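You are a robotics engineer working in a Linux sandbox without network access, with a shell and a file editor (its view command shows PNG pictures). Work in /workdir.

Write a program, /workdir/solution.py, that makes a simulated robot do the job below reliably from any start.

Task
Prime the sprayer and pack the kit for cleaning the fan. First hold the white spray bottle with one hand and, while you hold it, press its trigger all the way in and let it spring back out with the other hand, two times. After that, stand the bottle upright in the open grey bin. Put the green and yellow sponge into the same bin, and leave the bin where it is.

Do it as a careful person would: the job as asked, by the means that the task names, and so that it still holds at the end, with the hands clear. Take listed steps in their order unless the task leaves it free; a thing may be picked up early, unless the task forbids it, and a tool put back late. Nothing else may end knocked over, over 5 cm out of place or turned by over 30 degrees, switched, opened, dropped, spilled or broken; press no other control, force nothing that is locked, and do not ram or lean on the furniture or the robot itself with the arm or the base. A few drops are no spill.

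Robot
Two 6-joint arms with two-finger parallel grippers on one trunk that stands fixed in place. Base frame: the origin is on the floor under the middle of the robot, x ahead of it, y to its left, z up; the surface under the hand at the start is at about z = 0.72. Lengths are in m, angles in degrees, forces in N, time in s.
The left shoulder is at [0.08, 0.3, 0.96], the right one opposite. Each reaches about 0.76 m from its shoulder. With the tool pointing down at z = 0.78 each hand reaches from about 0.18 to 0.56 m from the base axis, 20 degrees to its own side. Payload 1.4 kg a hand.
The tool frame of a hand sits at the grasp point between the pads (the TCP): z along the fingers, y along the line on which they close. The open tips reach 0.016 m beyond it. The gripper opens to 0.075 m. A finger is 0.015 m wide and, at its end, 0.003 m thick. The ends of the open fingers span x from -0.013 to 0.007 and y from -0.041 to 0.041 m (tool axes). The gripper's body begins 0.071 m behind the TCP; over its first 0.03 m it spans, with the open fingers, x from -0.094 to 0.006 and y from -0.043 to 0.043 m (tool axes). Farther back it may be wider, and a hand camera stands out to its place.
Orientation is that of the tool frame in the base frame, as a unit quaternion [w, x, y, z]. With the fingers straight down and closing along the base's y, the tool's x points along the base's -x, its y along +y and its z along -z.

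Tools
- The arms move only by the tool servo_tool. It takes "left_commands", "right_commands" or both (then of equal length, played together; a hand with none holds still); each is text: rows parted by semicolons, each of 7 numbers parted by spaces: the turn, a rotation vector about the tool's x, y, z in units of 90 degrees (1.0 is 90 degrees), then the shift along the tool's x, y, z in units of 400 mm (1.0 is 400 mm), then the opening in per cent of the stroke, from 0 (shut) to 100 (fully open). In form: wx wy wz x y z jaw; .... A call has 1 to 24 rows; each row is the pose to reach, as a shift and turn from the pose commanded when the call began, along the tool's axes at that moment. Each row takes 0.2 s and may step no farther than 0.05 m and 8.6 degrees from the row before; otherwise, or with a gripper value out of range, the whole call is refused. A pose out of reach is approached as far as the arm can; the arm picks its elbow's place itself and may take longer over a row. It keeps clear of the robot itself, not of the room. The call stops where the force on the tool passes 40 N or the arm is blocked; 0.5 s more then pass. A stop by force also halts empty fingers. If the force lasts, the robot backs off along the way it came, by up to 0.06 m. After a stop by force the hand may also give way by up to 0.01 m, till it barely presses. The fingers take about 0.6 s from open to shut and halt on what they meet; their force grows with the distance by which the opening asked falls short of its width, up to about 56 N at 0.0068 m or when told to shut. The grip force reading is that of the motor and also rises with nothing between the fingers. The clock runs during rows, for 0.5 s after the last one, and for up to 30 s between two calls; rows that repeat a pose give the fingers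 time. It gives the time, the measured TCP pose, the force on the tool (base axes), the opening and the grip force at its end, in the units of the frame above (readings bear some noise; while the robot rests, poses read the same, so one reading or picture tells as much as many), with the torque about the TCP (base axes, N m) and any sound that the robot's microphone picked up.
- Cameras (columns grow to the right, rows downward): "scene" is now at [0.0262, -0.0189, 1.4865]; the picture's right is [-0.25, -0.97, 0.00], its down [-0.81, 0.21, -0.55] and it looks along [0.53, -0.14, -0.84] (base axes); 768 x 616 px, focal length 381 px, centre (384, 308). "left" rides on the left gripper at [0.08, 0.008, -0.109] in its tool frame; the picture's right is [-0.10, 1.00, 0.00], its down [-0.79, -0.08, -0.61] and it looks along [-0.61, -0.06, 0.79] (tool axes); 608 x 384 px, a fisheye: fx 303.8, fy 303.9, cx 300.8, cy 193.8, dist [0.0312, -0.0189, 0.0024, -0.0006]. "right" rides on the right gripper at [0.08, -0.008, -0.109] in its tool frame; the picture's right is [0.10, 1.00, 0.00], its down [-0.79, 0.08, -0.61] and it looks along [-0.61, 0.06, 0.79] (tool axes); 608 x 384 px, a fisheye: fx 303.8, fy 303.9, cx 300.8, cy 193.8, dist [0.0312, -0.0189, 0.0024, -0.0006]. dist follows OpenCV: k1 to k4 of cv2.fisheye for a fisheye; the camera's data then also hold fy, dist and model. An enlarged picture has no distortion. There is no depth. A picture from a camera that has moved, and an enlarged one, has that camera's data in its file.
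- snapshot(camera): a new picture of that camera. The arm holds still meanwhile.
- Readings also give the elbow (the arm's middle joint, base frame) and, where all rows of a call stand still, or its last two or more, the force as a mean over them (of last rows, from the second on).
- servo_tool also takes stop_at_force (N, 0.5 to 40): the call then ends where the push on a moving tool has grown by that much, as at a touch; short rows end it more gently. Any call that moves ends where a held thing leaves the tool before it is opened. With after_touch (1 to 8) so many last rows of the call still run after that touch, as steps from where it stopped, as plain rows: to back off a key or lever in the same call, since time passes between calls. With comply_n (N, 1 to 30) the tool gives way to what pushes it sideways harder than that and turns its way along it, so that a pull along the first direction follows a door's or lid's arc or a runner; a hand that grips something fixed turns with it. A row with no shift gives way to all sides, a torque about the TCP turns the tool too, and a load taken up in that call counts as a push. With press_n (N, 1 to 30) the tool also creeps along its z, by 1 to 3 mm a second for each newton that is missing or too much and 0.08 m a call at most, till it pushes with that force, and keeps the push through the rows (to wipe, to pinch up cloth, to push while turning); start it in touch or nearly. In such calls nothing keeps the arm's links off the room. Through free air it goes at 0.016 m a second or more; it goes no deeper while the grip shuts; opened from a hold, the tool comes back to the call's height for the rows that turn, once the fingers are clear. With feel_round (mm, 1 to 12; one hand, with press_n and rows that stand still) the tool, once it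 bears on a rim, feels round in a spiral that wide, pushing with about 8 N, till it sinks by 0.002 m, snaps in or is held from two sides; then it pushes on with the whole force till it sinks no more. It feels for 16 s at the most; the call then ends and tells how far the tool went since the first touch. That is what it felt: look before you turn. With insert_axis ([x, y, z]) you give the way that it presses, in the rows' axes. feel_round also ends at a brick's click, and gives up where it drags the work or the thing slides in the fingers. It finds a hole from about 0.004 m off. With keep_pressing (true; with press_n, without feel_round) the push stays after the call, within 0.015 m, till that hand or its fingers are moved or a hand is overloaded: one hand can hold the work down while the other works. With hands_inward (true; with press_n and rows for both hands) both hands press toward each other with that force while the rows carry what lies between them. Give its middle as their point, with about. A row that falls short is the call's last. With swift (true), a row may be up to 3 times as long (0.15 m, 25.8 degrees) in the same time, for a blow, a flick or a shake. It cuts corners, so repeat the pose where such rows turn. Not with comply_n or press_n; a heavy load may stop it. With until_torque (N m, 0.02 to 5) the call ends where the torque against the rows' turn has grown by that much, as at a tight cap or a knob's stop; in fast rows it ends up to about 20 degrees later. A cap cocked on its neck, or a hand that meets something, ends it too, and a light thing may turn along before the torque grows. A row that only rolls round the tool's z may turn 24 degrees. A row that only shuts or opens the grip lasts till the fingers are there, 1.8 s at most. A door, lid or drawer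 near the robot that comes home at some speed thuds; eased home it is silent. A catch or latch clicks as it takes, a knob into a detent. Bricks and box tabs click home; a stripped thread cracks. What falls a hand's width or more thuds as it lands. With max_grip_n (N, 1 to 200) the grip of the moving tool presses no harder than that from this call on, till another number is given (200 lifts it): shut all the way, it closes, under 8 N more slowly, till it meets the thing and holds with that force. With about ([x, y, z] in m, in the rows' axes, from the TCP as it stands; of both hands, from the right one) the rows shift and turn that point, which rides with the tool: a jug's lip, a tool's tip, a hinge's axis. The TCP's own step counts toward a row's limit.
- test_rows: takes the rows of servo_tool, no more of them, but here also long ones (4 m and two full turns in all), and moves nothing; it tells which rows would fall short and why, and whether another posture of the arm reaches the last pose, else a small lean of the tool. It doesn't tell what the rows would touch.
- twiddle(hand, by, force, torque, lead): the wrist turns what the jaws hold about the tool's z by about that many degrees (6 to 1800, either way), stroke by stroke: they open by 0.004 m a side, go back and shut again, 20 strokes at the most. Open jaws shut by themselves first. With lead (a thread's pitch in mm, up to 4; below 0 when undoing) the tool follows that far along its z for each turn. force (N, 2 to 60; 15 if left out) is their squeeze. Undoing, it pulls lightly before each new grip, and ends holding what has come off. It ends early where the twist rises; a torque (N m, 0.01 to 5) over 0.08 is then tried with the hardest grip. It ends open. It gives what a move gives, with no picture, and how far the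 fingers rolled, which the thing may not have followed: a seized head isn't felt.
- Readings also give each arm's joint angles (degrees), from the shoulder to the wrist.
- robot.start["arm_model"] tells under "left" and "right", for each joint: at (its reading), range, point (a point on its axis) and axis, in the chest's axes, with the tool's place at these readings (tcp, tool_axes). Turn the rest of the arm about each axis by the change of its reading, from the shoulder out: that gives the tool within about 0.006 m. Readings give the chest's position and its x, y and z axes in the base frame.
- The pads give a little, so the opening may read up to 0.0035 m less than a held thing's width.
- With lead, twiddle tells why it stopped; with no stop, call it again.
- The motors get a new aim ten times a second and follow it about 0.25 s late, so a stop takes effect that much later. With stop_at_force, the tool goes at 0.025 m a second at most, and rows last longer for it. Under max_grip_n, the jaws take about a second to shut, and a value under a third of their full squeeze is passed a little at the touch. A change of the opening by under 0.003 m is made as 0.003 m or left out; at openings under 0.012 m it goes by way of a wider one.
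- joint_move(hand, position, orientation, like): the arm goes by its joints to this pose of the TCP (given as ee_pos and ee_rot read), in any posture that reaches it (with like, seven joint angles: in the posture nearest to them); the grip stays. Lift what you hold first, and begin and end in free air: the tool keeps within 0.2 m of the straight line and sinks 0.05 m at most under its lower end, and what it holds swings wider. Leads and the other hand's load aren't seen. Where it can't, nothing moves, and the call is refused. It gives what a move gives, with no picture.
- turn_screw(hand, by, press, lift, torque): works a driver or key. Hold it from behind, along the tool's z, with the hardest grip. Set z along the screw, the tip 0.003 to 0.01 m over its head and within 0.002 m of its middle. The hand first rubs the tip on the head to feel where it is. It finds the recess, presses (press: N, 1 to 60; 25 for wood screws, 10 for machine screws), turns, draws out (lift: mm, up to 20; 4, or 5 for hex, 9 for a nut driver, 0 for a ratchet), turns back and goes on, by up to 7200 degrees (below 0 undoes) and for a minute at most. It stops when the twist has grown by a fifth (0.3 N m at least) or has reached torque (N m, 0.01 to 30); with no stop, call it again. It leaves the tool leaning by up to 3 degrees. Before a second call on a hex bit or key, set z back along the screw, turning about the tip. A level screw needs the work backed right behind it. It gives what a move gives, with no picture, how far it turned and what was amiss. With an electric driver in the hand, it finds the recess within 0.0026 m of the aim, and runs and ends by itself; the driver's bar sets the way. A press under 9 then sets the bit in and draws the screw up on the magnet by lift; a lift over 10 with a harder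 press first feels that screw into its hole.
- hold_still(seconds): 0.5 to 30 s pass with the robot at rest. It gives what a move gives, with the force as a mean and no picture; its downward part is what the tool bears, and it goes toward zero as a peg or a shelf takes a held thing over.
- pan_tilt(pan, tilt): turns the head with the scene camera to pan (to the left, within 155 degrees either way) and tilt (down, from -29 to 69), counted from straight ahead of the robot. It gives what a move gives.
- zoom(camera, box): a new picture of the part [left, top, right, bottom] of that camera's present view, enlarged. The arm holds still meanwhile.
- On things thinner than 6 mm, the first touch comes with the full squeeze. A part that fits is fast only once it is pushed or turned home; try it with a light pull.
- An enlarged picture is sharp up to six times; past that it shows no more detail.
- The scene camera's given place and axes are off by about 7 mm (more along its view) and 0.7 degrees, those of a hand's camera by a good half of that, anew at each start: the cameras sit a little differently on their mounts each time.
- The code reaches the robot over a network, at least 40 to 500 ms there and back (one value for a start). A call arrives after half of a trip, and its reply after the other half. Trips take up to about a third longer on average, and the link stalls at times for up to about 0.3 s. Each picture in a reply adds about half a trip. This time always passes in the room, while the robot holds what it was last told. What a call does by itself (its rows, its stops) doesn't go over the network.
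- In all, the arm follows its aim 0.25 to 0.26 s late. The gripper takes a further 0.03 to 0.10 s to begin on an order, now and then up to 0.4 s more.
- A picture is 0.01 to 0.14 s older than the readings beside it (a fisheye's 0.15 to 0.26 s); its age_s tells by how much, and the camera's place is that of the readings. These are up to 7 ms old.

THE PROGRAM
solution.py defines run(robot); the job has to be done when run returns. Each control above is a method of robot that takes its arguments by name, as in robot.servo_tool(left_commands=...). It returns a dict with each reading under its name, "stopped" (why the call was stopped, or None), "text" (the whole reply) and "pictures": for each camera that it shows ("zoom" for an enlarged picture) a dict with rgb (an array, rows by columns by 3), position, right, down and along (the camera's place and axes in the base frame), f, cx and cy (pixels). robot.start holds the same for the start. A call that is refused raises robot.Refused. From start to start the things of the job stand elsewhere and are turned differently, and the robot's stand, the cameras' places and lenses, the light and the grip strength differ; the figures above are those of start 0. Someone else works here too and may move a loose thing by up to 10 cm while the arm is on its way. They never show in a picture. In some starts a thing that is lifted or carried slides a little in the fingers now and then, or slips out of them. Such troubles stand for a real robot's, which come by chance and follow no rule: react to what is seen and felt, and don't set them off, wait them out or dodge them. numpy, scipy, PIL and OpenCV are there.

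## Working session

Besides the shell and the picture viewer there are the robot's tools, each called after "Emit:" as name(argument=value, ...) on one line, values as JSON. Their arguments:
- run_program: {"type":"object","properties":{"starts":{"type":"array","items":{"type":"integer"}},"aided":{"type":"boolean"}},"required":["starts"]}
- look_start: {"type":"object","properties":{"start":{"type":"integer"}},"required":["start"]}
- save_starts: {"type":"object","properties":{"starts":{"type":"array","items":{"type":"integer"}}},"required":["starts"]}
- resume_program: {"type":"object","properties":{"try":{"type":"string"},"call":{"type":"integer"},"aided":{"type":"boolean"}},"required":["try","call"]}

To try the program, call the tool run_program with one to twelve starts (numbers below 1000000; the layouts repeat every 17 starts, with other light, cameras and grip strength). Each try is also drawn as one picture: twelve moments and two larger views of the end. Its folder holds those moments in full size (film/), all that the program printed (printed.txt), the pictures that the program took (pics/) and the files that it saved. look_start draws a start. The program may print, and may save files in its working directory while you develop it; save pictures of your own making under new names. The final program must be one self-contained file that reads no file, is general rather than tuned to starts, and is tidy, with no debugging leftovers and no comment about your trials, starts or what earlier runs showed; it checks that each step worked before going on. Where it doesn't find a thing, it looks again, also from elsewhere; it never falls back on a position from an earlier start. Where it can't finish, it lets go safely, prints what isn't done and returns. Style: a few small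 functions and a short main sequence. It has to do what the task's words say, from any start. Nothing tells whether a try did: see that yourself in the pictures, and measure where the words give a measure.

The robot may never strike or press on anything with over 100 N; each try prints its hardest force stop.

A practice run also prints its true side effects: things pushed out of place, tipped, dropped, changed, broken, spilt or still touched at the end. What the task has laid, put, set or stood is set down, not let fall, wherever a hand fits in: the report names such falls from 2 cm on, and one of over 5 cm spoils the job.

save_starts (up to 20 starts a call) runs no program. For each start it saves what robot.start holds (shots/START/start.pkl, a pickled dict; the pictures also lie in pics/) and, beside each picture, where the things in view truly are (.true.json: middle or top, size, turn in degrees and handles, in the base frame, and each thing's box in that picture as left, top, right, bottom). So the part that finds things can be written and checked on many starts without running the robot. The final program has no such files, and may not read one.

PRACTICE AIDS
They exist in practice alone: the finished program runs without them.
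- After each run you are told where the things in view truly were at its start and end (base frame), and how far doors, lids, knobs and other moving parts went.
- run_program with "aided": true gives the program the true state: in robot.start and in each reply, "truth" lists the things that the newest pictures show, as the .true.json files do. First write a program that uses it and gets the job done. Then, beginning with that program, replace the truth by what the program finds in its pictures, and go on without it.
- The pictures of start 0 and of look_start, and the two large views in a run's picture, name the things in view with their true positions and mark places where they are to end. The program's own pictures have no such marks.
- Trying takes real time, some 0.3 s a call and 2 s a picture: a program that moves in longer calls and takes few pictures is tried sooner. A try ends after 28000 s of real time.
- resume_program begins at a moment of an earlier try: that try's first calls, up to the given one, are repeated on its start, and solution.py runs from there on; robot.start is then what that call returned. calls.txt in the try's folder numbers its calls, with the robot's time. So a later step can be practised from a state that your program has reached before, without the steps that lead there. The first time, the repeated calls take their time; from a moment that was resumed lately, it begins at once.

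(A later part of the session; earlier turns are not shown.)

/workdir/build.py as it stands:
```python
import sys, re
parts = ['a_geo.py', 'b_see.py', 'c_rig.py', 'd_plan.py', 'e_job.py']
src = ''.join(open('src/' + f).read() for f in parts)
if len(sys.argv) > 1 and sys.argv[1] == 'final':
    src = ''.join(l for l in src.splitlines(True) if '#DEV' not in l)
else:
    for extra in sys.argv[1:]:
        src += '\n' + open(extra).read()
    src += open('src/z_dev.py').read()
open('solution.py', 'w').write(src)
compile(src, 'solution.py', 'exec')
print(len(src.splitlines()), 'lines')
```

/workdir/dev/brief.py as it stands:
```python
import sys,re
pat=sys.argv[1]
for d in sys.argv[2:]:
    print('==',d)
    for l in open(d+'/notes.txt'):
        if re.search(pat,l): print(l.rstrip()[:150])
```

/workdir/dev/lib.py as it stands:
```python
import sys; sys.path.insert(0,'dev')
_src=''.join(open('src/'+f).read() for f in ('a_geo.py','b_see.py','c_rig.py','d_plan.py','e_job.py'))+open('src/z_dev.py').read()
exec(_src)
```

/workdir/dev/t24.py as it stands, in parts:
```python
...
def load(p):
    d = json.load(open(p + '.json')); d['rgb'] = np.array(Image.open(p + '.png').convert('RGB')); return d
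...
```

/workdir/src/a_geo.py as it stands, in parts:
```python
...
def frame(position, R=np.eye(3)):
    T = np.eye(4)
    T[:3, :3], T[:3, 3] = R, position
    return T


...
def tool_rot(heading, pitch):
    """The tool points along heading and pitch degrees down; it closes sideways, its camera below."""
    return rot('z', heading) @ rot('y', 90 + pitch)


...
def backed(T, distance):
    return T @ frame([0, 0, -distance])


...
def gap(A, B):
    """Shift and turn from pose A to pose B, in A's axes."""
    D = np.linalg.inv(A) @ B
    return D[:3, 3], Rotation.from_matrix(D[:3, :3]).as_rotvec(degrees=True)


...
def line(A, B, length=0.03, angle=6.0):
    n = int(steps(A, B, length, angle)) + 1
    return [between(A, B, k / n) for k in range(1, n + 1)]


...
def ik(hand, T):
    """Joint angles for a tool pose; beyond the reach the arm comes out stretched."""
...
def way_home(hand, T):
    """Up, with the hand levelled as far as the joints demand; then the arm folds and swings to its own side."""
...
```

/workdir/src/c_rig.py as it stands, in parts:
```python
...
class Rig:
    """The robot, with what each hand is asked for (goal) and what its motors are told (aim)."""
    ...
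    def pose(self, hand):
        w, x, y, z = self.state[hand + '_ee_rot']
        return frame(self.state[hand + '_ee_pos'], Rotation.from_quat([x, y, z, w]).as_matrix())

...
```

Emit:
run_program(starts=[64,65,66,67,68,69,70,71,72,73,74,75], aided=true)

```text
start 64: the program ran to its end; ended at 273 s after 163 calls; force stops 0; side effects: none; picture: runs/036_start64/film.png
truly, at the start (base frame, m): spray bottle middle [0.412, 0.256, 0.855], turned 132.0 degrees; spray bottle trigger middle [0.436, 0.229, 0.945], turned to -0.0 degrees (shut 0.0, open 20.0); parts bin middle [0.449, -0.29, 0.784], turned -90.0 degrees; sponge middle [0.334, -0.118, 0.736]; pivot nut middle [0.65, 0.071, 0.723], turned -70.0 degrees; pivot bolt middle [0.633, 0.039, 0.725], turned -93.0 degrees; speed knob middle [0.626, 0.0, 0.737], turned -50.0 degrees; cross-head screwdriver middle [0.775, -0.194, 0.733], turned 93.0 degrees; mains cord middle [0.75, -0.229, 0.732]; front guard middle [0.843, 0.079, 0.93], turned 18.0 degrees; fan rotor middle [0.865, 0.078, 0.899], turned to 0.0 degrees (shut 0.0, open 360.0)
truly, at the end (base frame, m): spray bottle middle [0.488, -0.296, 0.86], turned 0.0 degrees; spray bottle trigger middle [0.449, -0.297, 0.95], turned to -0.0 degrees (shut 0.0, open 20.0); parts bin middle [0.45, -0.29, 0.783], turned -90.0 degrees; sponge middle [0.388, -0.289, 0.741]
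truly, parts that move: spray bottle trigger turns from 0 (shut) to 20 (open) degrees: -0 at the start, -0 to 20 on the way, -0 at the end; fan rotor turns from 0 (shut) to 360 (open) degrees: 0 at the start, 0 to 0 on the way, 0 at the end
Done: the sprayer is primed and stands in the bin with the sponge.

start 65: the program ran to its end; ended at 255 s after 147 calls; force stops 0; side effects: none; picture: runs/036_start65/film.png
truly, at the start (base frame, m): spray bottle middle [0.464, 0.108, 0.855], turned 46.0 degrees; spray bottle trigger middle [0.439, 0.082, 0.945], turned to -0.0 degrees (shut 0.0, open 20.0); parts bin middle [0.449, -0.24, 0.784], turned -90.0 degrees; sponge middle [0.318, -0.081, 0.736]; pivot nut middle [0.65, 0.121, 0.723], turned -70.0 degrees; pivot bolt middle [0.633, 0.089, 0.725], turned -93.0 degrees; speed knob middle [0.626, 0.05, 0.737], turned -50.0 degrees; cross-head screwdriver middle [0.775, -0.144, 0.733], turned 93.0 degrees; mains cord middle [0.75, -0.179, 0.732]
truly, at the end (base frame, m): spray bottle middle [0.49, -0.261, 0.86], turned 1.0 degrees; spray bottle trigger middle [0.451, -0.264, 0.95], turned to -0.0 degrees (shut 0.0, open 20.0); parts bin middle [0.449, -0.243, 0.783], turned -88.0 degrees; sponge middle [0.394, -0.254, 0.741]
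truly, parts that move: spray bottle trigger turns from 0 (shut) to 20 (open) degrees: -0 at the start, -0 to 20 on the way, -0 at the end; fan rotor turns from 0 (shut) to 360 (open) degrees: 0 at the start, 0 to 0 on the way, 0 at the end; clamp screw turns from 0 (shut) to 1440 (open) degrees: 720 at the start, 720 to 720 on the way, 720 at the end
Done: the sprayer is primed and stands in the bin with the sponge.

start 66: the program ran to its end; ended at 171 s after 114 calls; force stops 0; side effects: none; picture: runs/036_start66/film.png
truly, at the start (base frame, m): spray bottle middle [0.47, 0.154, 0.855], turned 8.0 degrees; spray bottle trigger middle [0.433, 0.148, 0.945], turned to -0.0 degrees (shut 0.0, open 20.0); parts bin middle [0.449, -0.24, 0.784], turned -90.0 degrees; sponge middle [0.469, -0.042, 0.736]; pivot nut middle [0.65, 0.121, 0.723], turned -70.0 degrees; pivot bolt middle [0.633, 0.089, 0.725], turned -93.0 degrees; swing cord toggle middle [0.711, -0.2, 0.725], turned -98.0 degrees; speed knob middle [0.626, 0.05, 0.737], turned -50.0 degrees; cross-head screwdriver middle [0.775, -0.144, 0.733], turned 93.0 degrees; mains cord middle [0.75, -0.179, 0.732]
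truly, at the end (base frame, m): spray bottle middle [0.476, -0.238, 0.859], turned 2.0 degrees; spray bottle trigger middle [0.44, -0.239, 0.949], turned to -0.0 degrees (shut 0.0, open 20.0); parts bin middle [0.444, -0.238, 0.782], turned -89.0 degrees; sponge middle [0.38, -0.229, 0.742]
truly, parts that move: spray bottle trigger turns from 0 (shut) to 20 (open) degrees: -0 at the start, -0 to 20 on the way, -0 at the end; fan rotor turns from 0 (shut) to 360 (open) degrees: 0 at the start, 0 to 0 on the way, 0 at the end
Done: the sprayer is primed and stands in the bin with the sponge.

start 67: the program ran to its end; ended at 194 s after 114 calls; force stops 0; side effects: none; picture: runs/036_start67/film.png
truly, at the start (base frame, m): spray bottle middle [0.534, 0.121, 0.855], turned -134.0 degrees; spray bottle trigger middle [0.559, 0.147, 0.945], turned to -0.0 degrees (shut 0.0, open 20.0); parts bin middle [0.449, -0.29, 0.784], turned -90.0 degrees; sponge middle [0.375, 0.022, 0.736]; cross-head screwdriver middle [0.775, -0.194, 0.733], turned 93.0 degrees; pivot nut middle [0.65, 0.071, 0.723], turned -70.0 degrees; pivot bolt middle [0.633, 0.039, 0.725], turned -93.0 degrees; mains cord middle [0.75, -0.229, 0.732]; speed knob middle [0.626, 0.0, 0.737], turned -50.0 degrees
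truly, at the end (base frame, m): spray bottle middle [0.496, -0.297, 0.862], turned 180.0 degrees; spray bottle trigger middle [0.526, -0.301, 0.954], turned to -0.0 degrees (shut 0.0, open 20.0); parts bin middle [0.449, -0.293, 0.783], turned -89.0 degrees; sponge middle [0.398, -0.303, 0.741]
truly, parts that move: spray bottle trigger turns from 0 (shut) to 20 (open) degrees: -0 at the start, -0 to 20 on the way, -0 at the end; fan rotor turns from 0 (shut) to 360 (open) degrees: 0 at the start, 0 to 0 on the way, 0 at the end; clamp screw turns from 0 (shut) to 1440 (open) degrees: 720 at the start, 720 to 720 on the way, 720 at the end
Done: the sprayer is primed and stands in the bin with the sponge.

start 68: the program ran to its end; ended at 235 s after 146 calls; force stops 0; side effects: none; picture: runs/036_start68/film.png
truly, at the start (base frame, m): spray bottle middle [0.621, 0.105, 0.855], turned 15.0 degrees; spray bottle trigger middle [0.585, 0.096, 0.945], turned to -0.0 degrees (shut 0.0, open 20.0); parts bin middle [0.549, -0.34, 0.784], turned -90.0 degrees; sponge middle [0.431, -0.112, 0.736]; speed knob middle [0.726, -0.05, 0.737], turned -50.0 degrees
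truly, at the end (base frame, m): spray bottle middle [0.591, -0.331, 0.862], turned 179.0 degrees; spray bottle trigger middle [0.622, -0.332, 0.954], turned to -0.0 degrees (shut 0.0, open 20.0); parts bin middle [0.549, -0.339, 0.783], turned -90.0 degrees; sponge middle [0.496, -0.314, 0.741]
truly, parts that move: spray bottle trigger turns from 0 (shut) to 20 (open) degrees: -0 at the start, -0 to 20 on the way, -0 at the end; fan rotor turns from 0 (shut) to 360 (open) degrees: 0 at the start, 0 to 0 on the way, 0 at the end; light switch rocker turns from -7 (shut) to 7 (open) degrees: 7 at the start, 7 to 7 on the way, 7 at the end; clamp screw turns from 0 (shut) to 1440 (open) degrees: 720 at the start, 720 to 720 on the way, 720 at the end
Done: the sprayer is primed and stands in the bin with the sponge.

start 69: the program ran to its end; ended at 227 s after 132 calls; force stops 0; side effects: none; picture: runs/036_start69/film.png
truly, at the start (base frame, m): spray bottle middle [0.55, 0.149, 0.855], turned 161.0 degrees; spray bottle trigger middle [0.585, 0.137, 0.945], turned to -0.0 degrees (shut 0.0, open 20.0); parts bin middle [0.549, -0.29, 0.784], turned -90.0 degrees; sponge middle [0.524, -0.109, 0.736]
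truly, at the end (base frame, m): spray bottle middle [0.585, -0.275, 0.861], turned -3.0 degrees; spray bottle trigger middle [0.546, -0.273, 0.95], turned to -0.0 degrees (shut 0.0, open 20.0); parts bin middle [0.549, -0.289, 0.783], turned -90.0 degrees; sponge middle [0.491, -0.287, 0.741]
truly, parts that move: spray bottle trigger turns from 0 (shut) to 20 (open) degrees: -0 at the start, -0 to 20 on the way, -0 at the end; fan rotor turns from 0 (shut) to 360 (open) degrees: 0 at the start, 0 to 0 on the way, 0 at the end; light switch rocker turns from -7 (shut) to 7 (open) degrees: 7 at the start, 7 to 7 on the way, 7 at the end
Done: the sprayer is primed and stands in the bin with the sponge.

start 70: the program ran to its end; ended at 293 s after 196 calls; force stops 0; side effects: none; picture: runs/036_start70/film.png
truly, at the start (base frame, m): spray bottle middle [0.37, 0.361, 0.855], turned 100.0 degrees; spray bottle trigger middle [0.377, 0.324, 0.945], turned to -0.0 degrees (shut 0.0, open 20.0); parts bin middle [0.399, -0.14, 0.784], turned -90.0 degrees; sponge middle [0.31, 0.106, 0.736]; pivot nut middle [0.6, 0.221, 0.723], turned -70.0 degrees; pivot bolt middle [0.583, 0.189, 0.725], turned -93.0 degrees; speed knob middle [0.576, 0.15, 0.737], turned -50.0 degrees; swing cord toggle middle [0.661, -0.1, 0.725], turned -98.0 degrees; cross-head screwdriver middle [0.725, -0.044, 0.733], turned 93.0 degrees; mains cord middle [0.7, -0.079, 0.732]; front guard middle [0.793, 0.229, 0.93], turned 18.0 degrees; fan rotor middle [0.815, 0.228, 0.899], turned to 0.0 degrees (shut 0.0, open 360.0)
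truly, at the end (base frame, m): spray bottle middle [0.438, -0.137, 0.863], turned -4.0 degrees; spray bottle trigger middle [0.398, -0.14, 0.952], turned to -0.0 degrees (shut 0.0, open 20.0); parts bin middle [0.399, -0.141, 0.785], turned -89.0 degrees; sponge middle [0.338, -0.149, 0.743]; swing cord toggle middle [0.661, -0.1, 0.725], turned -98.0 degrees; cross-head screwdriver middle [0.725, -0.044, 0.733], turned 93.0 degrees; mains cord middle [0.7, -0.079, 0.732]; speed knob middle [0.576, 0.15, 0.737], turned -50.0 degrees; pivot bolt middle [0.583, 0.189, 0.725], turned -93.0 degrees
truly, parts that move: spray bottle trigger turns from 0 (shut) to 20 (open) degrees: -0 at the start, -0 to 20 on the way, -0 at the end; fan rotor turns from 0 (shut) to 360 (open) degrees: 0 at the start, 0 to 0 on the way, 0 at the end; clamp screw turns from 0 (shut) to 1440 (open) degrees: 720 at the start, 720 to 720 on the way, 720 at the end
Not done: the sponge is not seen in the bin (last trouble: the right hand is caught).

start 71: the program ran to its end; ended at 373 s after 186 calls; force stops 0; side effects: none; picture: runs/036_start71/film.png
truly, at the start (base frame, m): spray bottle middle [0.57, 0.006, 0.855], turned -83.0 degrees; spray bottle trigger middle [0.565, 0.043, 0.945], turned to -0.0 degrees (shut 0.0, open 20.0); parts bin middle [0.549, -0.34, 0.784], turned -90.0 degrees; sponge middle [0.471, -0.113, 0.736]; speed knob middle [0.726, -0.05, 0.737], turned -50.0 degrees
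truly, at the end (base frame, m): spray bottle middle [0.59, -0.35, 0.859], turned -179.0 degrees; spray bottle trigger middle [0.626, -0.349, 0.949], turned to -0.0 degrees (shut 0.0, open 20.0); parts bin middle [0.551, -0.341, 0.782], turned -91.0 degrees; sponge middle [0.487, -0.341, 0.74]
truly, parts that move: spray bottle trigger turns from 0 (shut) to 20 (open) degrees: -0 at the start, -0 to 20 on the way, -0 at the end; fan rotor turns from 0 (shut) to 360 (open) degrees: 0 at the start, 0 to 0 on the way, 0 at the end; light switch rocker turns from -7 (shut) to 7 (open) degrees: 7 at the start, 7 to 7 on the way, 7 at the end; clamp screw turns from 0 (shut) to 1440 (open) degrees: 720 at the start, 720 to 720 on the way, 720 at the end
Done: the sprayer is primed and stands in the bin with the sponge.

start 72: the program ran to its end; ended at 236 s after 132 calls; force stops 0; side effects: none; picture: runs/036_start72/film.png
truly, at the start (base frame, m): spray bottle middle [0.463, 0.221, 0.855], turned 86.0 degrees; spray bottle trigger middle [0.46, 0.184, 0.945], turned to -0.0 degrees (shut 0.0, open 20.0); parts bin middle [0.449, -0.24, 0.784], turned -90.0 degrees; sponge middle [0.361, 0.074, 0.736]; swing cord toggle middle [0.711, -0.2, 0.725], turned -98.0 degrees; cross-head screwdriver middle [0.775, -0.144, 0.733], turned 93.0 degrees; mains cord middle [0.75, -0.179, 0.732]; pivot nut middle [0.65, 0.121, 0.723], turned -70.0 degrees; pivot bolt middle [0.633, 0.089, 0.725], turned -93.0 degrees; speed knob middle [0.626, 0.05, 0.737], turned -50.0 degrees
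truly, at the end (base frame, m): spray bottle middle [0.475, -0.23, 0.859], turned -5.0 degrees; spray bottle trigger middle [0.438, -0.227, 0.95], turned to -0.0 degrees (shut 0.0, open 20.0); parts bin middle [0.44, -0.238, 0.783], turned -90.0 degrees; sponge middle [0.377, -0.229, 0.747]
truly, parts that move: spray bottle trigger turns from 0 (shut) to 20 (open) degrees: -0 at the start, -0 to 20 on the way, -0 at the end; fan rotor turns from 0 (shut) to 360 (open) degrees: 0 at the start, 0 to 0 on the way, 0 at the end
Done: the sprayer is primed and stands in the bin with the sponge.

start 73: the program ran to its end; ended at 268 s after 147 calls; force stops 0; side effects: none; picture: runs/036_start73/film.png
truly, at the start (base frame, m): spray bottle middle [0.567, 0.289, 0.855], turned 27.0 degrees; spray bottle trigger middle [0.534, 0.272, 0.945], turned to -0.0 degrees (shut 0.0, open 20.0); parts bin middle [0.599, -0.19, 0.784], turned -90.0 degrees; sponge middle [0.502, 0.03, 0.736]
truly, at the end (base frame, m): spray bottle middle [0.636, -0.21, 0.861], turned 1.0 degrees; spray bottle trigger middle [0.599, -0.214, 0.951], turned to -0.0 degrees (shut 0.0, open 20.0); parts bin middle [0.599, -0.19, 0.785], turned -88.0 degrees; sponge middle [0.538, -0.196, 0.743]
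truly, parts that move: spray bottle trigger turns from 0 (shut) to 20 (open) degrees: -0 at the start, -0 to 20 on the way, -0 at the end; clamp screw turns from 0 (shut) to 1440 (open) degrees: 720 at the start, 720 to 720 on the way, 720 at the end
Done: the sprayer is primed and stands in the bin with the sponge.

start 74: the program ran to its end; ended at 223 s after 130 calls; force stops 0; side effects: none; picture: runs/036_start74/film.png
truly, at the start (base frame, m): spray bottle middle [0.323, 0.23, 0.855], turned 14.0 degrees; spray bottle trigger middle [0.287, 0.221, 0.945], turned to -0.0 degrees (shut 0.0, open 20.0); parts bin middle [0.449, -0.24, 0.784], turned -90.0 degrees; sponge middle [0.459, 0.088, 0.736]; pivot nut middle [0.65, 0.121, 0.723], turned -70.0 degrees; pivot bolt middle [0.633, 0.089, 0.725], turned -93.0 degrees; swing cord toggle middle [0.711, -0.2, 0.725], turned -98.0 degrees; speed knob middle [0.626, 0.05, 0.737], turned -50.0 degrees; cross-head screwdriver middle [0.775, -0.144, 0.733], turned 93.0 degrees; mains cord middle [0.75, -0.179, 0.732]
truly, at the end (base frame, m): spray bottle middle [0.488, -0.242, 0.86], turned -1.0 degrees; spray bottle trigger middle [0.45, -0.244, 0.95], turned to -0.0 degrees (shut 0.0, open 20.0); parts bin middle [0.45, -0.24, 0.783], turned -90.0 degrees; sponge middle [0.39, -0.236, 0.741]
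truly, parts that move: spray bottle trigger turns from 0 (shut) to 20 (open) degrees: -0 at the start, -0 to 20 on the way, -0 at the end; fan rotor turns from 0 (shut) to 360 (open) degrees: 0 at the start, 0 to 0 on the way, 0 at the end; clamp screw turns from 0 (shut) to 1440 (open) degrees: 720 at the start, 720 to 720 on the way, 720 at the end
Done: the sprayer is primed and stands in the bin with the sponge.

start 75: the program ran to its end; ended at 230 s after 144 calls; force stops 0; side effects: none; picture: runs/036_start75/film.png
truly, at the start (base frame, m): spray bottle middle [0.547, 0.263, 0.855], turned 46.0 degrees; spray bottle trigger middle [0.522, 0.237, 0.945], turned to -0.0 degrees (shut 0.0, open 20.0); parts bin middle [0.549, -0.14, 0.784], turned -90.0 degrees; sponge middle [0.545, 0.121, 0.736]; pivot bolt middle [0.733, 0.189, 0.725], turned -93.0 degrees; speed knob middle [0.726, 0.15, 0.737], turned -50.0 degrees
truly, at the end (base frame, m): spray bottle middle [0.589, -0.15, 0.861], turned 2.0 degrees; spray bottle trigger middle [0.549, -0.153, 0.95], turned to -0.0 degrees (shut 0.0, open 20.0); parts bin middle [0.549, -0.141, 0.783], turned -89.0 degrees; sponge middle [0.495, -0.14, 0.741]
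truly, parts that move: spray bottle trigger turns from 0 (shut) to 20 (open) degrees: -0 at the start, -0 to 20 on the way, -0 at the end; fan rotor turns from 0 (shut) to 360 (open) degrees: 0 at the start, 0 to 0 on the way, 0 at the end
Done: the sprayer is primed and stands in the bin with the sponge.
```

```bash
cd /workdir && python dev/brief.py 'TROUBLE|STOP|RESYNC|CLING' runs/036_* | cut -c1-170 | awk 'NR<45'; grep -n -A16 'shut right' runs/036_start70/notes.txt | tail -22 | cut -c1-200
```

```text
== runs/036_start64
 38.5 STOP left stopped in row 10 (left hand): the held thing left the tool; the commanded pose is now the measured one
 38.5 TROUBLE stopped in row 10 (left hand): the held thing left the tool; the commanded pose is now the measured one
== runs/036_start65
== runs/036_start66
== runs/036_start67
== runs/036_start68
== runs/036_start69
 75.8 STOP right stopped in row 9 (right hand): the held thing left the tool; the commanded pose is now the measured one
 75.8 TROUBLE stopped in row 9 (right hand): the held thing left the tool; the commanded pose is now the measured one
== runs/036_start70
231.7 STOP right right hand out of reach, approached as far as the arm can
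232.5 STOP right right hand out of reach, approached as far as the arm can
233.4 STOP right right hand out of reach, approached as far as the arm can
233.4 TROUBLE the right hand is caught
237.1 STOP right right hand out of reach, approached as far as the arm can
237.9 STOP right right hand out of reach, approached as far as the arm can
238.8 STOP right right hand out of reach, approached as far as the arm can
238.8 TROUBLE the right hand is caught
242.5 STOP right right hand out of reach, approached as far as the arm can
243.3 STOP right right hand out of reach, approached as far as the arm can
244.2 STOP right right hand out of reach, approached as far as the arm can
244.2 TROUBLE the right hand is caught
247.9 STOP right right hand out of reach, approached as far as the arm can
248.7 STOP right right hand out of reach, approached as far as the arm can
249.6 STOP right right hand out of reach, approached as far as the arm can
249.6 TROUBLE the right hand is caught
253.3 STOP right right hand out of reach, approached as far as the arm can
254.2 STOP right right hand out of reach, approached as far as the arm can
255.0 STOP right right hand out of reach, approached as far as the arm can
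255.0 TROUBLE the right hand is caught
258.7 STOP right right hand out of reach, approached as far as the arm can
259.6 STOP right right hand out of reach, approached as far as the arm can
260.4 STOP right right hand out of reach, approached as far as the arm can
260.4 TROUBLE the right hand is caught
264.1 STOP right right hand out of reach, approached as far as the arm can
264.9 STOP right right hand out of reach, approached as far as the arm can
265.8 STOP right right hand out of reach, approached as far as the arm can
265.8 TROUBLE the right hand is caught
269.5 STOP right right hand out of reach, approached as far as the arm can
270.4 STOP right right hand out of reach, approached as far as the arm can
271.2 STOP right right hand out of reach, approached as far as the arm can
271.2 TROUBLE the right hand is caught
274.9 STOP right right hand out of reach, approached as far as the arm can
85-176.0       truth sponge [0.308, 0.11, 0.736] 0.752 tilt None yaw -121 trig -0.0
86-184.7 locate bottle [ 0.445 -0.146] 177 0.76 vs truth [  3. -11.  -6.] -2
87-184.7 locate sponge [0.316 0.101] 58 0.98 vs truth [ 8. -9.  0.] -1
88-184.7 locate bin [ 0.406 -0.146] 0 0.82 vs truth [ 6. -6.  0.] 0
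--
93:202.8 shut right [0.31  0.098 0.733] err [0. 1. 1.] lead 3 w 0.0584 2.7
94-202.8       truth sponge [0.306, 0.111, 0.736] 0.752 tilt None yaw -120 trig -0.0
95-210.5 carried right [ 0.34  -0.149  0.805] err [0. 1. 3.] lead 3 w 0.0584 3.0
96-210.5       truth sponge [0.342, -0.142, 0.811] 0.829 tilt None yaw 178 trig -0.0
97-215.9 down right [ 0.341 -0.15   0.733] err [ 1. -0.  2.] lead 5 w 0.0584 3.7
98-215.9       truth sponge [0.344, -0.144, 0.741] 0.758 tilt None yaw 179 trig -0.0
99-217.2 eased right [ 0.337 -0.153  0.737] err [-2. -3. -5.] lead 4 w 0.0584 2.8
100-217.2       truth sponge [0.34, -0.147, 0.743] 0.76 tilt None yaw 178 trig -0.0
101-219.0 opened right [ 0.337 -0.153  0.737] err [-2. -3. -5.] lead 4 w 0.075 0.1
102-219.0       truth sponge [0.341, -0.147, 0.741] 0.756 tilt None yaw 177 trig -0.0
103-222.0 risen right [ 0.327 -0.151  0.778] err [-0. -1. -4.] lead 2 w 0.075 0.0
104-222.0       truth sponge [0.337, -0.149, 0.743] 0.759 tilt None yaw -178 trig -0.0
105-230.4 open right [ 0.326 -0.151  0.778] err [-1. -1. -4.] lead 2 w 0.075 0.1
106-230.4       truth sponge [0.338, -0.149, 0.743] 0.759 tilt None yaw -178 trig -0.0
107-231.7 STOP right right hand out of reach, approached as far as the arm can
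108-232.5 STOP right right hand out of reach, approached as far as the arm can
109-233.4 STOP right right hand out of reach, approached as far as the arm can
```

View /workdir/runs/036_start70/film.png

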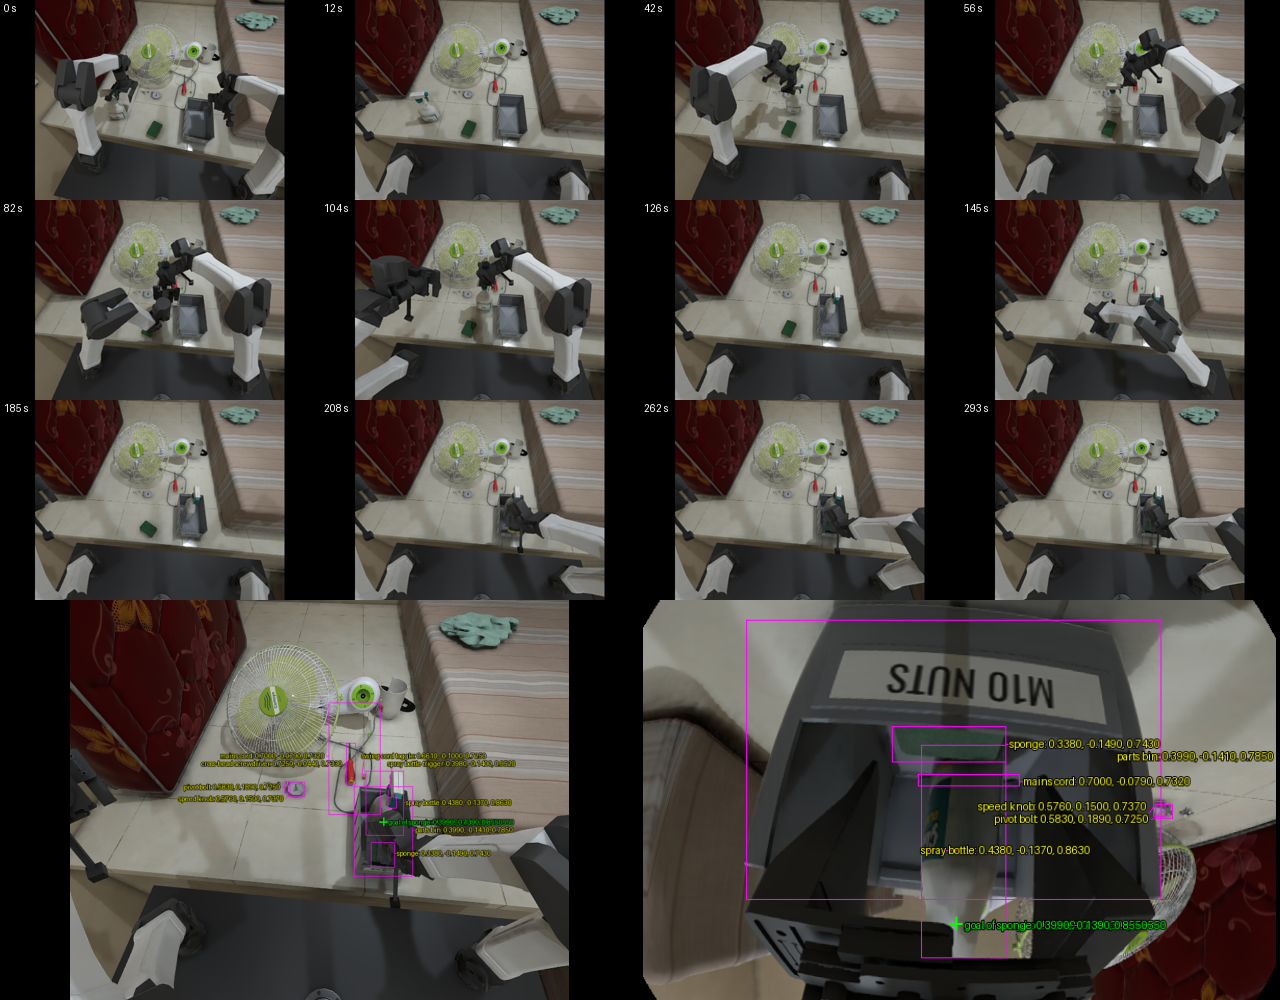

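```bash
cd /workdir && cat > dev/t30.py <<'EOF'
exec(open('dev/lib.py').read())
L = pickle.load(open('runs/036_start70/log.pkl', 'rb'))
for l in L:
    if 205 < l['time_s'] < 240:
        print(l['time_s'], l['right_ee_pos'], l['right_joint angles'], 'goal q', ik('right', l['goal']).round(), 'aim', l['aim'][:3, 3], ik('right', l['aim']).round(), [(k, v) for k, v in l.items() if 'reach' in k])
print([l for l in L if 231 < l['time_s'] < 232][0]['text'])
S = pickle.load(open('shots/19/start.pkl', 'rb'))
print([(j['range']) for j in S['arm_model']['right']['joints']] if 'joints' in S['arm_model']['right'] else S['arm_model']['right'])
l = [l for l in L if 229 < l['time_s'] < 231][-1]
g = l['goal']; st = backed(g, 0.1)
for T in line(g, st, 0.018) + way_home('right', st)[1:]:
    print(T[:3, 3], ik('right', T).round())
EOF
python dev/t30.py
```

```text
208.4 [0.3112, -0.1489, 0.8638] [37.2, -4.4, 0.0, 139.0, 18.5, 108.8, 32.6] goal q [ 33.  11. 141.   1. -17.  29.] aim [ 0.311 -0.15   0.86 ] [ 37.  -4. 139.  18. -19.  32.] []
210.5 [0.3396, -0.1487, 0.8051] [33.6, 10.4, 0.0, 140.5, 1.3, 107.3, 29.2] goal q [ 33.  11. 141.   1. -17.  29.] aim [ 0.34  -0.15   0.802] [ 33.  11. 141.   1. -17.  29.] []
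211.6 [0.3403, -0.15, 0.803] [33.3, 10.7, 0.0, 140.9, 0.4, 107.1, 29.0] goal q [ 33.  11. 141.   1. -17.  29.] aim [ 0.339 -0.151  0.8  ] [ 33.  11. 141.   0. -16.  29.] []
215.9 [0.3409, -0.1504, 0.7332] [33.2, 27.2, 0.0, 143.9, -19.2, 107.1, 28.9] goal q [ 33.  28. 144. -19. -17.  29.] aim [ 0.339 -0.152  0.729] [ 33.  28. 144. -19. -16.  29.] []
217.2 [0.3372, -0.1529, 0.7371] [33.2, 25.7, 0.0, 143.7, -16.3, 107.0, 28.8] goal q [ 33.  25. 143. -16. -17.  29.] aim [ 0.339 -0.152  0.74 ] [ 33.  25. 144. -16. -16.  29.] []
219.0 [0.3371, -0.1527, 0.737] [33.2, 25.8, 0.0, 143.7, -16.4, 107.0, 28.8] goal q [ 33.  25. 143. -16. -17.  29.] aim [ 0.339 -0.152  0.74 ] [ 33.  25. 144. -16. -16.  29.] []
222.0 [0.3272, -0.1515, 0.7782] [34.2, 14.4, 0.0, 144.5, -5.9, 106.9, 29.9] goal q [ 35.  14. 144.  -5. -18.  30.] aim [ 0.327 -0.151  0.78 ] [ 34.  14. 145.  -6. -17.  30.] []
228.6 [0.3264, -0.1516, 0.7783] [34.3, 14.2, 0.0, 144.6, -5.7, 107.0, 30.0] goal q [ 35.  14. 144.  -5. -18.  30.] aim [ 0.327 -0.151  0.78 ] [ 34.  14. 145.  -6. -17.  30.] []
230.4 [0.3262, -0.1514, 0.7784] [34.3, 14.2, 0.0, 144.6, -5.7, 107.0, 30.0] goal q [ 35.  14. 144.  -5. -18.  30.] aim [ 0.327 -0.151  0.78 ] [ 34.  14. 145.  -6. -17.  30.] []
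231.7 [0.3179, -0.1489, 0.7992] [35.8, 8.3, 0.0, 144.9, -0.3, 107.6, 31.1] goal q [-45. -43. 122.  41.  -0.  -0.] aim [ 0.313 -0.264  1.1  ] [  9. -38. 117.  47.  -3.   6.] [('right hand out of reach, approached as far as the arm can', "row 2 (row 2: the arm would meet the robot's body; short by 0.013 m and 0.0 degrees)")]
232.5 [0.3178, -0.1489, 0.7992] [35.9, 8.3, 0.0, 144.9, -0.3, 107.6, 31.1] goal q [-45. -43. 122.  41.  -0.  -0.] aim [ 0.31  -0.355  1.1  ] [-12. -41. 120.  43.  -1.   2.] [('right hand out of reach, approached as far as the arm can', "row 1 (row 1: the arm would meet the robot's body; short by 0.01 m and 0.0 degrees)")]
233.4 [0.3178, -0.1489, 0.7992] [35.9, 8.3, 0.0, 144.9, -0.3, 107.6, 31.1] goal q [-45. -43. 122.  41.  -0.  -0.] aim [ 0.31  -0.355  1.1  ] [-12. -41. 120.  43.  -1.   2.] [('right hand out of reach, approached as far as the arm can', "row 1 (row 1: the arm would meet the robot's body; short by 0.01 m and 0.0 degrees)")]
234.8 [0.3177, -0.1489, 0.7992] [35.9, 8.3, 0.0, 145.0, -0.3, 107.6, 31.1] goal q [ 36.   8. 145.  -0. -18.  31.] aim [ 0.318 -0.149  0.799] [ 36.   8. 145.  -0. -18.  31.] []
236.2 [0.3177, -0.1489, 0.7991] [35.9, 8.3, 0.0, 145.0, -0.3, 107.6, 31.1] goal q [ 36.   8. 145.  -0. -18.  31.] aim [ 0.318 -0.149  0.799] [ 36.   8. 145.  -0. -18.  31.] []
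237.1 [0.3176, -0.1489, 0.7991] [35.9, 8.3, 0.0, 145.0, -0.3, 107.6, 31.1] goal q [-45. -43. 122.  41.  -0.  -0.] aim [ 0.316 -0.308  1.101] [ -1. -40. 119.  44.  -2.   3.] [('right hand out of reach, approached as far as the arm can', "row 1 (row 1: the arm would meet the robot's body; short by 0.015 m and 0.0 degrees)")]
237.9 [0.3176, -0.1489, 0.7991] [35.9, 8.3, 0.0, 145.0, -0.3, 107.6, 31.1] goal q [-45. -43. 122.  41.  -0.  -0.] aim [ 0.31  -0.354  1.1  ] [-12. -41. 120.  43.  -1.   2.] [('right hand out of reach, approached as far as the arm can', "row 1 (row 1: the arm would meet the robot's body; short by 0.01 m and 0.0 degrees)")]
238.8 [0.3176, -0.149, 0.7991] [35.9, 8.3, 0.0, 145.0, -0.3, 107.6, 31.1] goal q [-45. -43. 122.  41.  -0.  -0.] aim [ 0.31  -0.354  1.1  ] [-12. -41. 120.  43.  -1.   2.] [('right hand out of reach, approached as far as the arm can', "row 1 (row 1: the arm would meet the robot's body; short by 0.01 m and 0.0 degrees)")]
time_s: 231.7
left_ee_pos: [0.2403, 0.4812, 1.1014]
left_ee_rot: [0.462, -0.331, 0.8, 0.192]
left_wrist_force: [-0.3, 0.0, 0.1]
left_wrist_torque: [0.01, 0.01, 0.0]
left_width: 0.075
left_grasp_force: 0.1
left_joint angles: [-45.2, -42.8, 0.0, 121.7, 41.1, 89.8, -0.2]
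left_elbow: [-0.052, 0.1871, 1.154]
right_ee_pos: [0.3179, -0.1489, 0.7992]
right_ee_rot: [0.275, -0.004, 0.961, 0.003]
right_wrist_force: [3.2, 1.1, -2.5]
right_wrist_torque: [0.08, -0.01, 0.04]
right_width: 0.075
right_grasp_force: 0.1
right_joint angles: [35.8, 8.3, 0.0, 144.9, -0.3, 107.6, 31.1]
right_elbow: [0.1071, -0.2661, 1.2211]
right hand out of reach, approached as far as the arm can: row 2 (row 2: the arm would meet the robot's body; short by 0.013 m and 0.0 degrees)
right joints allow a turn about the tool's z of: [90.0, -160.0]
chest position: [0.0, -0.0, 0.9601]
chest axes: [[1.0, 0.0, 0.0], [0.0, 1.0, 0.0], [0.0, 0.0, 1.0]]
head pan, tilt: [5.0, 55.9]
{'at': [11.76, 26.44, 0.0, 93.85, 60.22, 90.4, 11.74], 'range': [[-148.0, 173.0], [-88.0, 118.0], [0.0, 0.0], [2.0, 175.0], [-88.0, 88.0], [2.0, 178.0], [-118.0, 118.0]], 'point': [[0.06, -0.3, -0.0409], [0.0796, -0.2959, 0.0], [0.0796, -0.2959, 0.0], [0.1947, -0.2719, 0.2364], [0.4314, -0.2227, 0.1646], [0.4694, -0.2148, 0.0902], [0.4305, -0.2231, 0.0553]], 'axis': [[0.0, 0.0, 1.0], [-0.2038, 0.979, 0.0], [0.0, 0.0, 0.0], [-0.2038, 0.979, 0.0], [-0.2038, 0.979, 0.0], [-0.979, -0.2038, 0.009], [-0.0074, -0.0087, -0.9999]], 'slides': [False, False, False, False, False, False, False], 'tcp': [0.3855, -0.2243, -0.0754], 'tool_axes': [[-1.0, -0.0003, 0.0074], [-0.0004, 1.0, -0.0087], [-0.0074, -0.0087, -0.9999]]}
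[ 0.319 -0.15   0.796] [ 36.   9. 145.  -1. -18.  31.]
[ 0.31 -0.15  0.81] [ 37.   5. 145.   3. -19.  33.]
[ 0.301 -0.15   0.825] [ 38.   0. 145.   8. -19.  34.]
[ 0.292 -0.15   0.839] [ 40.  -4. 145.  13. -20.  35.]
[ 0.283 -0.15   0.853] [ 41.  -7. 144.  18. -20.  36.]
[ 0.275 -0.15   0.867] [ 42. -11. 143.  23. -21.  38.]
[ 0.275 -0.15   0.887] [ 42. -13. 140.  29. -21.  38.]
[ 0.275 -0.15   0.907] [ 42. -15. 137.  34. -21.  38.]
[ 0.275 -0.15   0.927] [ 42. -17. 133.  39. -21.  38.]
[ 0.275 -0.15   0.947] [ 42. -17. 129.  44. -21.  38.]
[ 0.275 -0.15   0.967] [ 42. -18. 125.  49. -21.  38.]
[ 0.275 -0.15   0.987] [ 42. -18. 120.  53. -21.  38.]
[ 0.275 -0.15   1.007] [ 42. -18. 115.  58. -21.  38.]
[ 0.275 -0.15   1.027] [ 42. -17. 110.  62. -21.  38.]
[ 0.275 -0.15   1.047] [ 42. -16. 105.  66. -21.  38.]
[ 0.275 -0.15   1.067] [ 42. -15.  99.  71. -21.  38.]
[ 0.275 -0.15   1.087] [ 42. -13.  93.  75. -21.  38.]
[ 0.275 -0.15   1.107] [ 42. -11.  87.  80. -21.  38.]
[ 0.271 -0.149  1.105] [ 42. -16.  92.  74. -18.  32.]
[ 0.272 -0.153  1.104] [ 40. -22.  98.  67. -14.  25.]
[ 0.282 -0.171  1.102] [ 33. -28. 106.  59. -10.  17.]
[ 0.296 -0.201  1.101] [ 25. -33. 111.  53.  -6.  12.]
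[ 0.306 -0.233  1.1  ] [ 17. -36. 115.  49.  -4.   8.]
[ 0.313 -0.264  1.1  ] [  9. -38. 117.  47.  -3.   6.]
[ 0.315 -0.299  1.1  ] [  1. -40. 119.  45.  -2.   4.]
[ 0.313 -0.331  1.1  ] [ -7. -41. 120.  43.  -1.   2.]
[ 0.307 -0.363  1.1  ] [-14. -42. 121.  42.  -1.   1.]
[ 0.297 -0.393  1.1  ] [-21. -42. 121.  42.  -0.   1.]
[ 0.284 -0.421  1.1  ] [-28. -43. 122.  41.  -0.   0.]
[ 0.267 -0.448  1.1  ] [-36. -43. 122.  41.  -0.   0.]
[ 0.248 -0.472  1.1  ] [-42. -43. 122.  41.  -0.   0.]
[ 0.24 -0.48  1.1 ] [-45. -43. 122.  41.  -0.  -0.]
```

```bash
cd /workdir && sed -n 62,92p runs/036_start70/notes.txt | cut -c1-150; grep -nE ' (22[0-9]|23[0-2])\.' runs/036_start70/calls.txt; cat > dev/probe.py <<'EOF'
def run(robot):
    rig = Rig(robot)
    here = rig.pose('right')
    print(here[:3, 3])
    def ok(T):
        d, w = gap(here, T)
        r = robot.test_rows(right_commands=' '.join(f'{v:.5f}' for v in (*(w / 90), *(d / 0.4), 100)))
        return r['text']
    print(ok(frame([0.25, -0.15, 0.78], tool_rot(0, 58))))
    print(ok(frame([0.35, -0.15, 0.78], tool_rot(0, 58))))
    for y in (-0.15, -0.30):
      for pitch in (53, 58, 70):
        out = []
        for z in (0.735, 0.76, 0.78, 0.80, 0.82, 0.84, 0.86, 0.88):
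            lo, hi = 0.22, 0.38
            for _ in range(6):
                mid = (lo + hi) / 2
                if 'body' in ok(frame([mid, y, z], tool_rot(0, pitch))): lo = mid
                else: hi = mid
            out.append('%.3f:%.3f' % (z, hi))
        print(y, pitch, ' '.join(out))
EOF
python build.py dev/probe.py
```

```text
121.2 open right [ 0.442 -0.145  0.969] err [-1. -1. -3.] lead 3 w 0.0749 0.2
121.2       truth bottle [0.437, -0.135, 0.861] [0.723, 0.999] tilt 3 yaw 179 trig -0.0
126.4 locate bottle [ 0.445 -0.146] 177 0.76 vs truth [  3. -11.  -6.] -2
126.4 locate sponge [0.317 0.097] 163 0.98 vs truth [ 7. -9.  0.] -0
126.4 locate bin [ 0.405 -0.146] 0 0.82 vs truth [ 5. -6.  0.] 0
126.4 final grip sponge inf pitch 53
126.4 relay sponge right pitch 85 twist 0 [0.324 0.104] 60
141.4 sight right sponge [-7. -4.  1.] [1.2 0.4 0.6] 0.97 vs truth [  0. -13.   1.] 0
143.3 sight right sponge [-1.  2. -2.] [ 1.2 -0.   0.2] 0.98 vs truth [ -0. -11.  -1.] 1
147.6 close right [0.309 0.095 0.742] err [-1.  1. -0.] lead 8 w 0.0749 0.0
150.6 shut right [0.308 0.095 0.741] err [-2.  0. -1.] lead 6 w 0.0574 3.5
150.6       truth sponge [0.309, 0.103, 0.736] 0.752 tilt None yaw 163 trig -0.0
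157.9 carried right [0.318 0.106 0.774] err [-1.  4.  7.] lead 8 w 0.0574 3.2
157.9       truth sponge [0.31, 0.114, 0.765] 0.786 tilt None yaw -121 trig -0.0
161.3 down right [0.319 0.107 0.745] err [ 0.  5. 10.] lead 11 w 0.0574 3.6
161.3       truth sponge [0.311, 0.115, 0.738] 0.757 tilt None yaw -121 trig -0.0
162.6 eased right [0.315 0.101 0.748] err [-3. -1. -6.] lead 7 w 0.0574 3.7
162.6       truth sponge [0.308, 0.109, 0.738] 0.757 tilt None yaw -121 trig -0.0
164.4 opened right [0.316 0.101 0.748] err [-3. -1. -6.] lead 7 w 0.0746 0.0
164.4       truth sponge [0.308, 0.11, 0.736] 0.752 tilt None yaw -121 trig -0.0
167.4 risen right [0.306 0.101 0.788] err [-0. -1. -6.] lead 6 w 0.0746 0.0
167.4       truth sponge [0.308, 0.11, 0.736] 0.752 tilt None yaw -121 trig -0.0
176.0 open right [0.305 0.1   0.788] err [-2. -2. -6.] lead 6 w 0.075 0.2
176.0       truth sponge [0.308, 0.11, 0.736] 0.752 tilt None yaw -121 trig -0.0
184.7 locate bottle [ 0.445 -0.146] 177 0.76 vs truth [  3. -11.  -6.] -2
184.7 locate sponge [0.316 0.101] 58 0.98 vs truth [ 8. -9.  0.] -1
184.7 locate bin [ 0.406 -0.146] 0 0.82 vs truth [ 6. -6.  0.] 0
184.7 final grip sponge 0.017 pitch 58
193.7 sight right sponge [ -8.  -4. -10.] [0.4 3.3 2.3] 0.97 vs truth [ -1. -13. -10.] 2
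195.6 sight right sponge [ 2.  0. -1.] [-0.   2.7  0.3] 0.94 vs truth [  1. -13. -11.] 2
199.8 close right [0.309 0.097 0.733] err [ 0. -1.  1.] lead 4 w 0.075 0.1
134:134 222.0 s servo_tool
135:135 222.1 s snapshot
136:136 228.6 s servo_tool
137:137 230.4 s servo_tool
138:138 230.5 s snapshot
139:139 231.7 s servo_tool
140:140 232.5 s servo_tool
1148 lines
```

Emit:
resume_program(try="runs/036_start70", call=138, aided=true)

```text
start 70: the program ran to its end; ended at 262 s after 290 calls; force stops 0; side effects: none; picture: runs/037_start70/film.png
truly, at the start (base frame, m): spray bottle middle [0.37, 0.361, 0.855], turned 100.0 degrees; spray bottle trigger middle [0.377, 0.324, 0.945], turned to -0.0 degrees (shut 0.0, open 20.0); parts bin middle [0.399, -0.14, 0.784], turned -90.0 degrees; sponge middle [0.31, 0.106, 0.736]; pivot nut middle [0.6, 0.221, 0.723], turned -70.0 degrees; pivot bolt middle [0.583, 0.189, 0.725], turned -93.0 degrees; speed knob middle [0.576, 0.15, 0.737], turned -50.0 degrees; swing cord toggle middle [0.661, -0.1, 0.725], turned -98.0 degrees; cross-head screwdriver middle [0.725, -0.044, 0.733], turned 93.0 degrees; mains cord middle [0.7, -0.079, 0.732]; front guard middle [0.793, 0.229, 0.93], turned 18.0 degrees; fan rotor middle [0.815, 0.228, 0.899], turned to 0.0 degrees (shut 0.0, open 360.0)
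truly, at the end (base frame, m): spray bottle middle [0.438, -0.138, 0.863], turned -4.0 degrees; spray bottle trigger middle [0.398, -0.141, 0.952], turned to -0.0 degrees (shut 0.0, open 20.0); parts bin middle [0.399, -0.141, 0.785], turned -89.0 degrees; sponge middle [0.338, -0.149, 0.743]; swing cord toggle middle [0.661, -0.1, 0.725], turned -98.0 degrees; cross-head screwdriver middle [0.725, -0.044, 0.733], turned 93.0 degrees; mains cord middle [0.7, -0.079, 0.732]; speed knob middle [0.576, 0.15, 0.737], turned -50.0 degrees; pivot bolt middle [0.583, 0.189, 0.725], turned -93.0 degrees
truly, parts that move: spray bottle trigger turns from 0 (shut) to 20 (open) degrees: -0 at the start, -0 to 20 on the way, -0 at the end; fan rotor turns from 0 (shut) to 360 (open) degrees: 0 at the start, 0 to 0 on the way, 0 at the end
[ 0.326 -0.151  0.778]
right hand would fall short: row 1 (row 1: the arm would meet the robot's body; short by 0.066 m and 0.0 degrees; no clear posture reaches the last pose from here; it does with the tool turned by [-18.0, 21.0, -11.0] degrees about the base axes)
every row is in reach
-0.15 53 0.735:0.315 0.760:0.317 0.780:0.315 0.800:0.320 0.820:0.320 0.840:0.307 0.860:0.302 0.880:0.285
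-0.15 58 0.735:0.312 0.760:0.315 0.780:0.312 0.800:0.315 0.820:0.305 0.840:0.293 0.860:0.283 0.880:0.280
-0.15 70 0.735:0.302 0.760:0.302 0.780:0.300 0.800:0.290 0.820:0.283 0.840:0.270 0.860:0.265 0.880:0.247
-0.3 53 0.735:0.315 0.760:0.320 0.780:0.320 0.800:0.320 0.820:0.320 0.840:0.312 0.860:0.302 0.880:0.295
-0.3 58 0.735:0.312 0.760:0.317 0.780:0.317 0.800:0.317 0.820:0.310 0.840:0.302 0.860:0.293 0.880:0.283
-0.3 70 0.735:0.302 0.760:0.302 0.780:0.302 0.800:0.293 0.820:0.285 0.840:0.273 0.860:0.265 0.880:0.268
```

```bash
cd /workdir && cat > dev/probe.py <<'EOF'
def run(robot):
    rig = Rig(robot)
    here = rig.pose('right')
    C = np.array([0.085, 0, -0.12])
    def ok(T):
        d, w = gap(here, T)
        return robot.test_rows(right_commands=' '.join(f'{v:.5f}' for v in (*(w / 90), *(d / 0.4), 100)))['text']
    for y, heading, pitch in ((-0.15, 0, 53), (-0.3, 0, 53), (-0.05, 0, 53), (-0.05, 40, 55), (0.05, 60, 55), (-0.4, 0, 53), (-0.15, 0, 30), (-0.3, 0, 30), (-0.1, 0, 80)):
        out = []
        for z in (0.80, 0.86, 0.89, 0.92, 0.95, 0.98, 1.02, 1.06):
            lo, hi, why = 0.06, 0.22, ''
            for _ in range(6):
                mid = (lo + hi) / 2
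                t = ok(frame([mid, y, z], tool_rot(heading, pitch)) @ frame(-C))
                if 'every row' not in t: lo, why = mid, 'B' if 'body' in t else 'j'
                else: hi = mid
            out.append('%.2f:%.3f%s' % (z, hi, why))
        print(y, heading, pitch, ' '.join(out))
EOF
python build.py dev/probe.py; cat > dev/t31.py <<'EOF'
exec(open('dev/lib.py').read())
import glob
C = np.array([0.085, 0, -0.12])
for d in sorted(glob.glob('runs/0[23]*/log.pkl')):
    L = pickle.load(open(d, 'rb'))
    b = [l['time_s'] for l in L if "robot's body" in l['text']]
    if b: print(d, b[:3], len(b))
EOF
python dev/t31.py
```

```text
1145 lines
runs/036_start70/log.pkl [231.7, 232.5, 233.4] 36
```

Emit:
resume_program(try="runs/036_start70", call=138, aided=true)

```text
start 70: the program ran to its end; ended at 277 s after 432 calls; force stops 0; side effects: none; picture: runs/038_start70/film.png
truly, at the start (base frame, m): spray bottle middle [0.37, 0.361, 0.855], turned 100.0 degrees; spray bottle trigger middle [0.377, 0.324, 0.945], turned to -0.0 degrees (shut 0.0, open 20.0); parts bin middle [0.399, -0.14, 0.784], turned -90.0 degrees; sponge middle [0.31, 0.106, 0.736]; pivot nut middle [0.6, 0.221, 0.723], turned -70.0 degrees; pivot bolt middle [0.583, 0.189, 0.725], turned -93.0 degrees; speed knob middle [0.576, 0.15, 0.737], turned -50.0 degrees; swing cord toggle middle [0.661, -0.1, 0.725], turned -98.0 degrees; cross-head screwdriver middle [0.725, -0.044, 0.733], turned 93.0 degrees; mains cord middle [0.7, -0.079, 0.732]; front guard middle [0.793, 0.229, 0.93], turned 18.0 degrees; fan rotor middle [0.815, 0.228, 0.899], turned to 0.0 degrees (shut 0.0, open 360.0)
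truly, at the end (base frame, m): spray bottle middle [0.438, -0.138, 0.863], turned -4.0 degrees; spray bottle trigger middle [0.398, -0.141, 0.952], turned to -0.0 degrees (shut 0.0, open 20.0); parts bin middle [0.399, -0.141, 0.785], turned -89.0 degrees; sponge middle [0.338, -0.149, 0.743]; swing cord toggle middle [0.661, -0.1, 0.725], turned -98.0 degrees; cross-head screwdriver middle [0.725, -0.044, 0.733], turned 93.0 degrees; mains cord middle [0.7, -0.079, 0.732]; speed knob middle [0.576, 0.15, 0.737], turned -50.0 degrees; pivot bolt middle [0.583, 0.189, 0.725], turned -93.0 degrees
truly, parts that move: spray bottle trigger turns from 0 (shut) to 20 (open) degrees: -0 at the start, -0 to -0 on the way, -0 at the end; fan rotor turns from 0 (shut) to 360 (open) degrees: 0 at the start, 0 to 0 on the way, 0 at the end
-0.15 0 53 0.80:0.180B 0.86:0.180B 0.89:0.167B 0.92:0.155B 0.95:0.140B 0.98:0.130B 1.02:0.110B 1.06:0.090B
-0.3 0 53 0.80:0.180B 0.86:0.180B 0.89:0.170B 0.92:0.158B 0.95:0.145B 0.98:0.145B 1.02:0.125B 1.06:0.100B
-0.05 0 53 0.80:0.177B 0.86:0.180B 0.89:0.170B 0.92:0.155B 0.95:0.138B 0.98:0.128B 1.02:0.110B 1.06:0.090B
-0.05 40 55 0.80:0.182B 0.86:0.182B 0.89:0.182B 0.92:0.175B 0.95:0.160B 0.98:0.145B 1.02:0.128B 1.06:0.115B
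0.05 60 55 0.80:0.198B 0.86:0.198B 0.89:0.198B 0.92:0.198B 0.95:0.190B 0.98:0.180B 1.02:0.160B 1.06:0.143B
-0.4 0 53 0.80:0.180B 0.86:0.182B 0.89:0.170B 0.92:0.158B 0.95:0.143B 0.98:0.128B 1.02:0.122B 1.06:0.118B
-0.15 0 30 0.80:0.177B 0.86:0.177B 0.89:0.175B 0.92:0.165B 0.95:0.153B 0.98:0.140B 1.02:0.113B 1.06:0.100B
-0.3 0 30 0.80:0.200j 0.86:0.177B 0.89:0.177B 0.92:0.167B 0.95:0.155B 0.98:0.145B 1.02:0.130B 1.06:0.110B
-0.1 0 80 0.80:0.182B 0.86:0.182B 0.89:0.170B 0.92:0.150B 0.95:0.133B 0.98:0.120B 1.02:0.113B 1.06:0.090B
```

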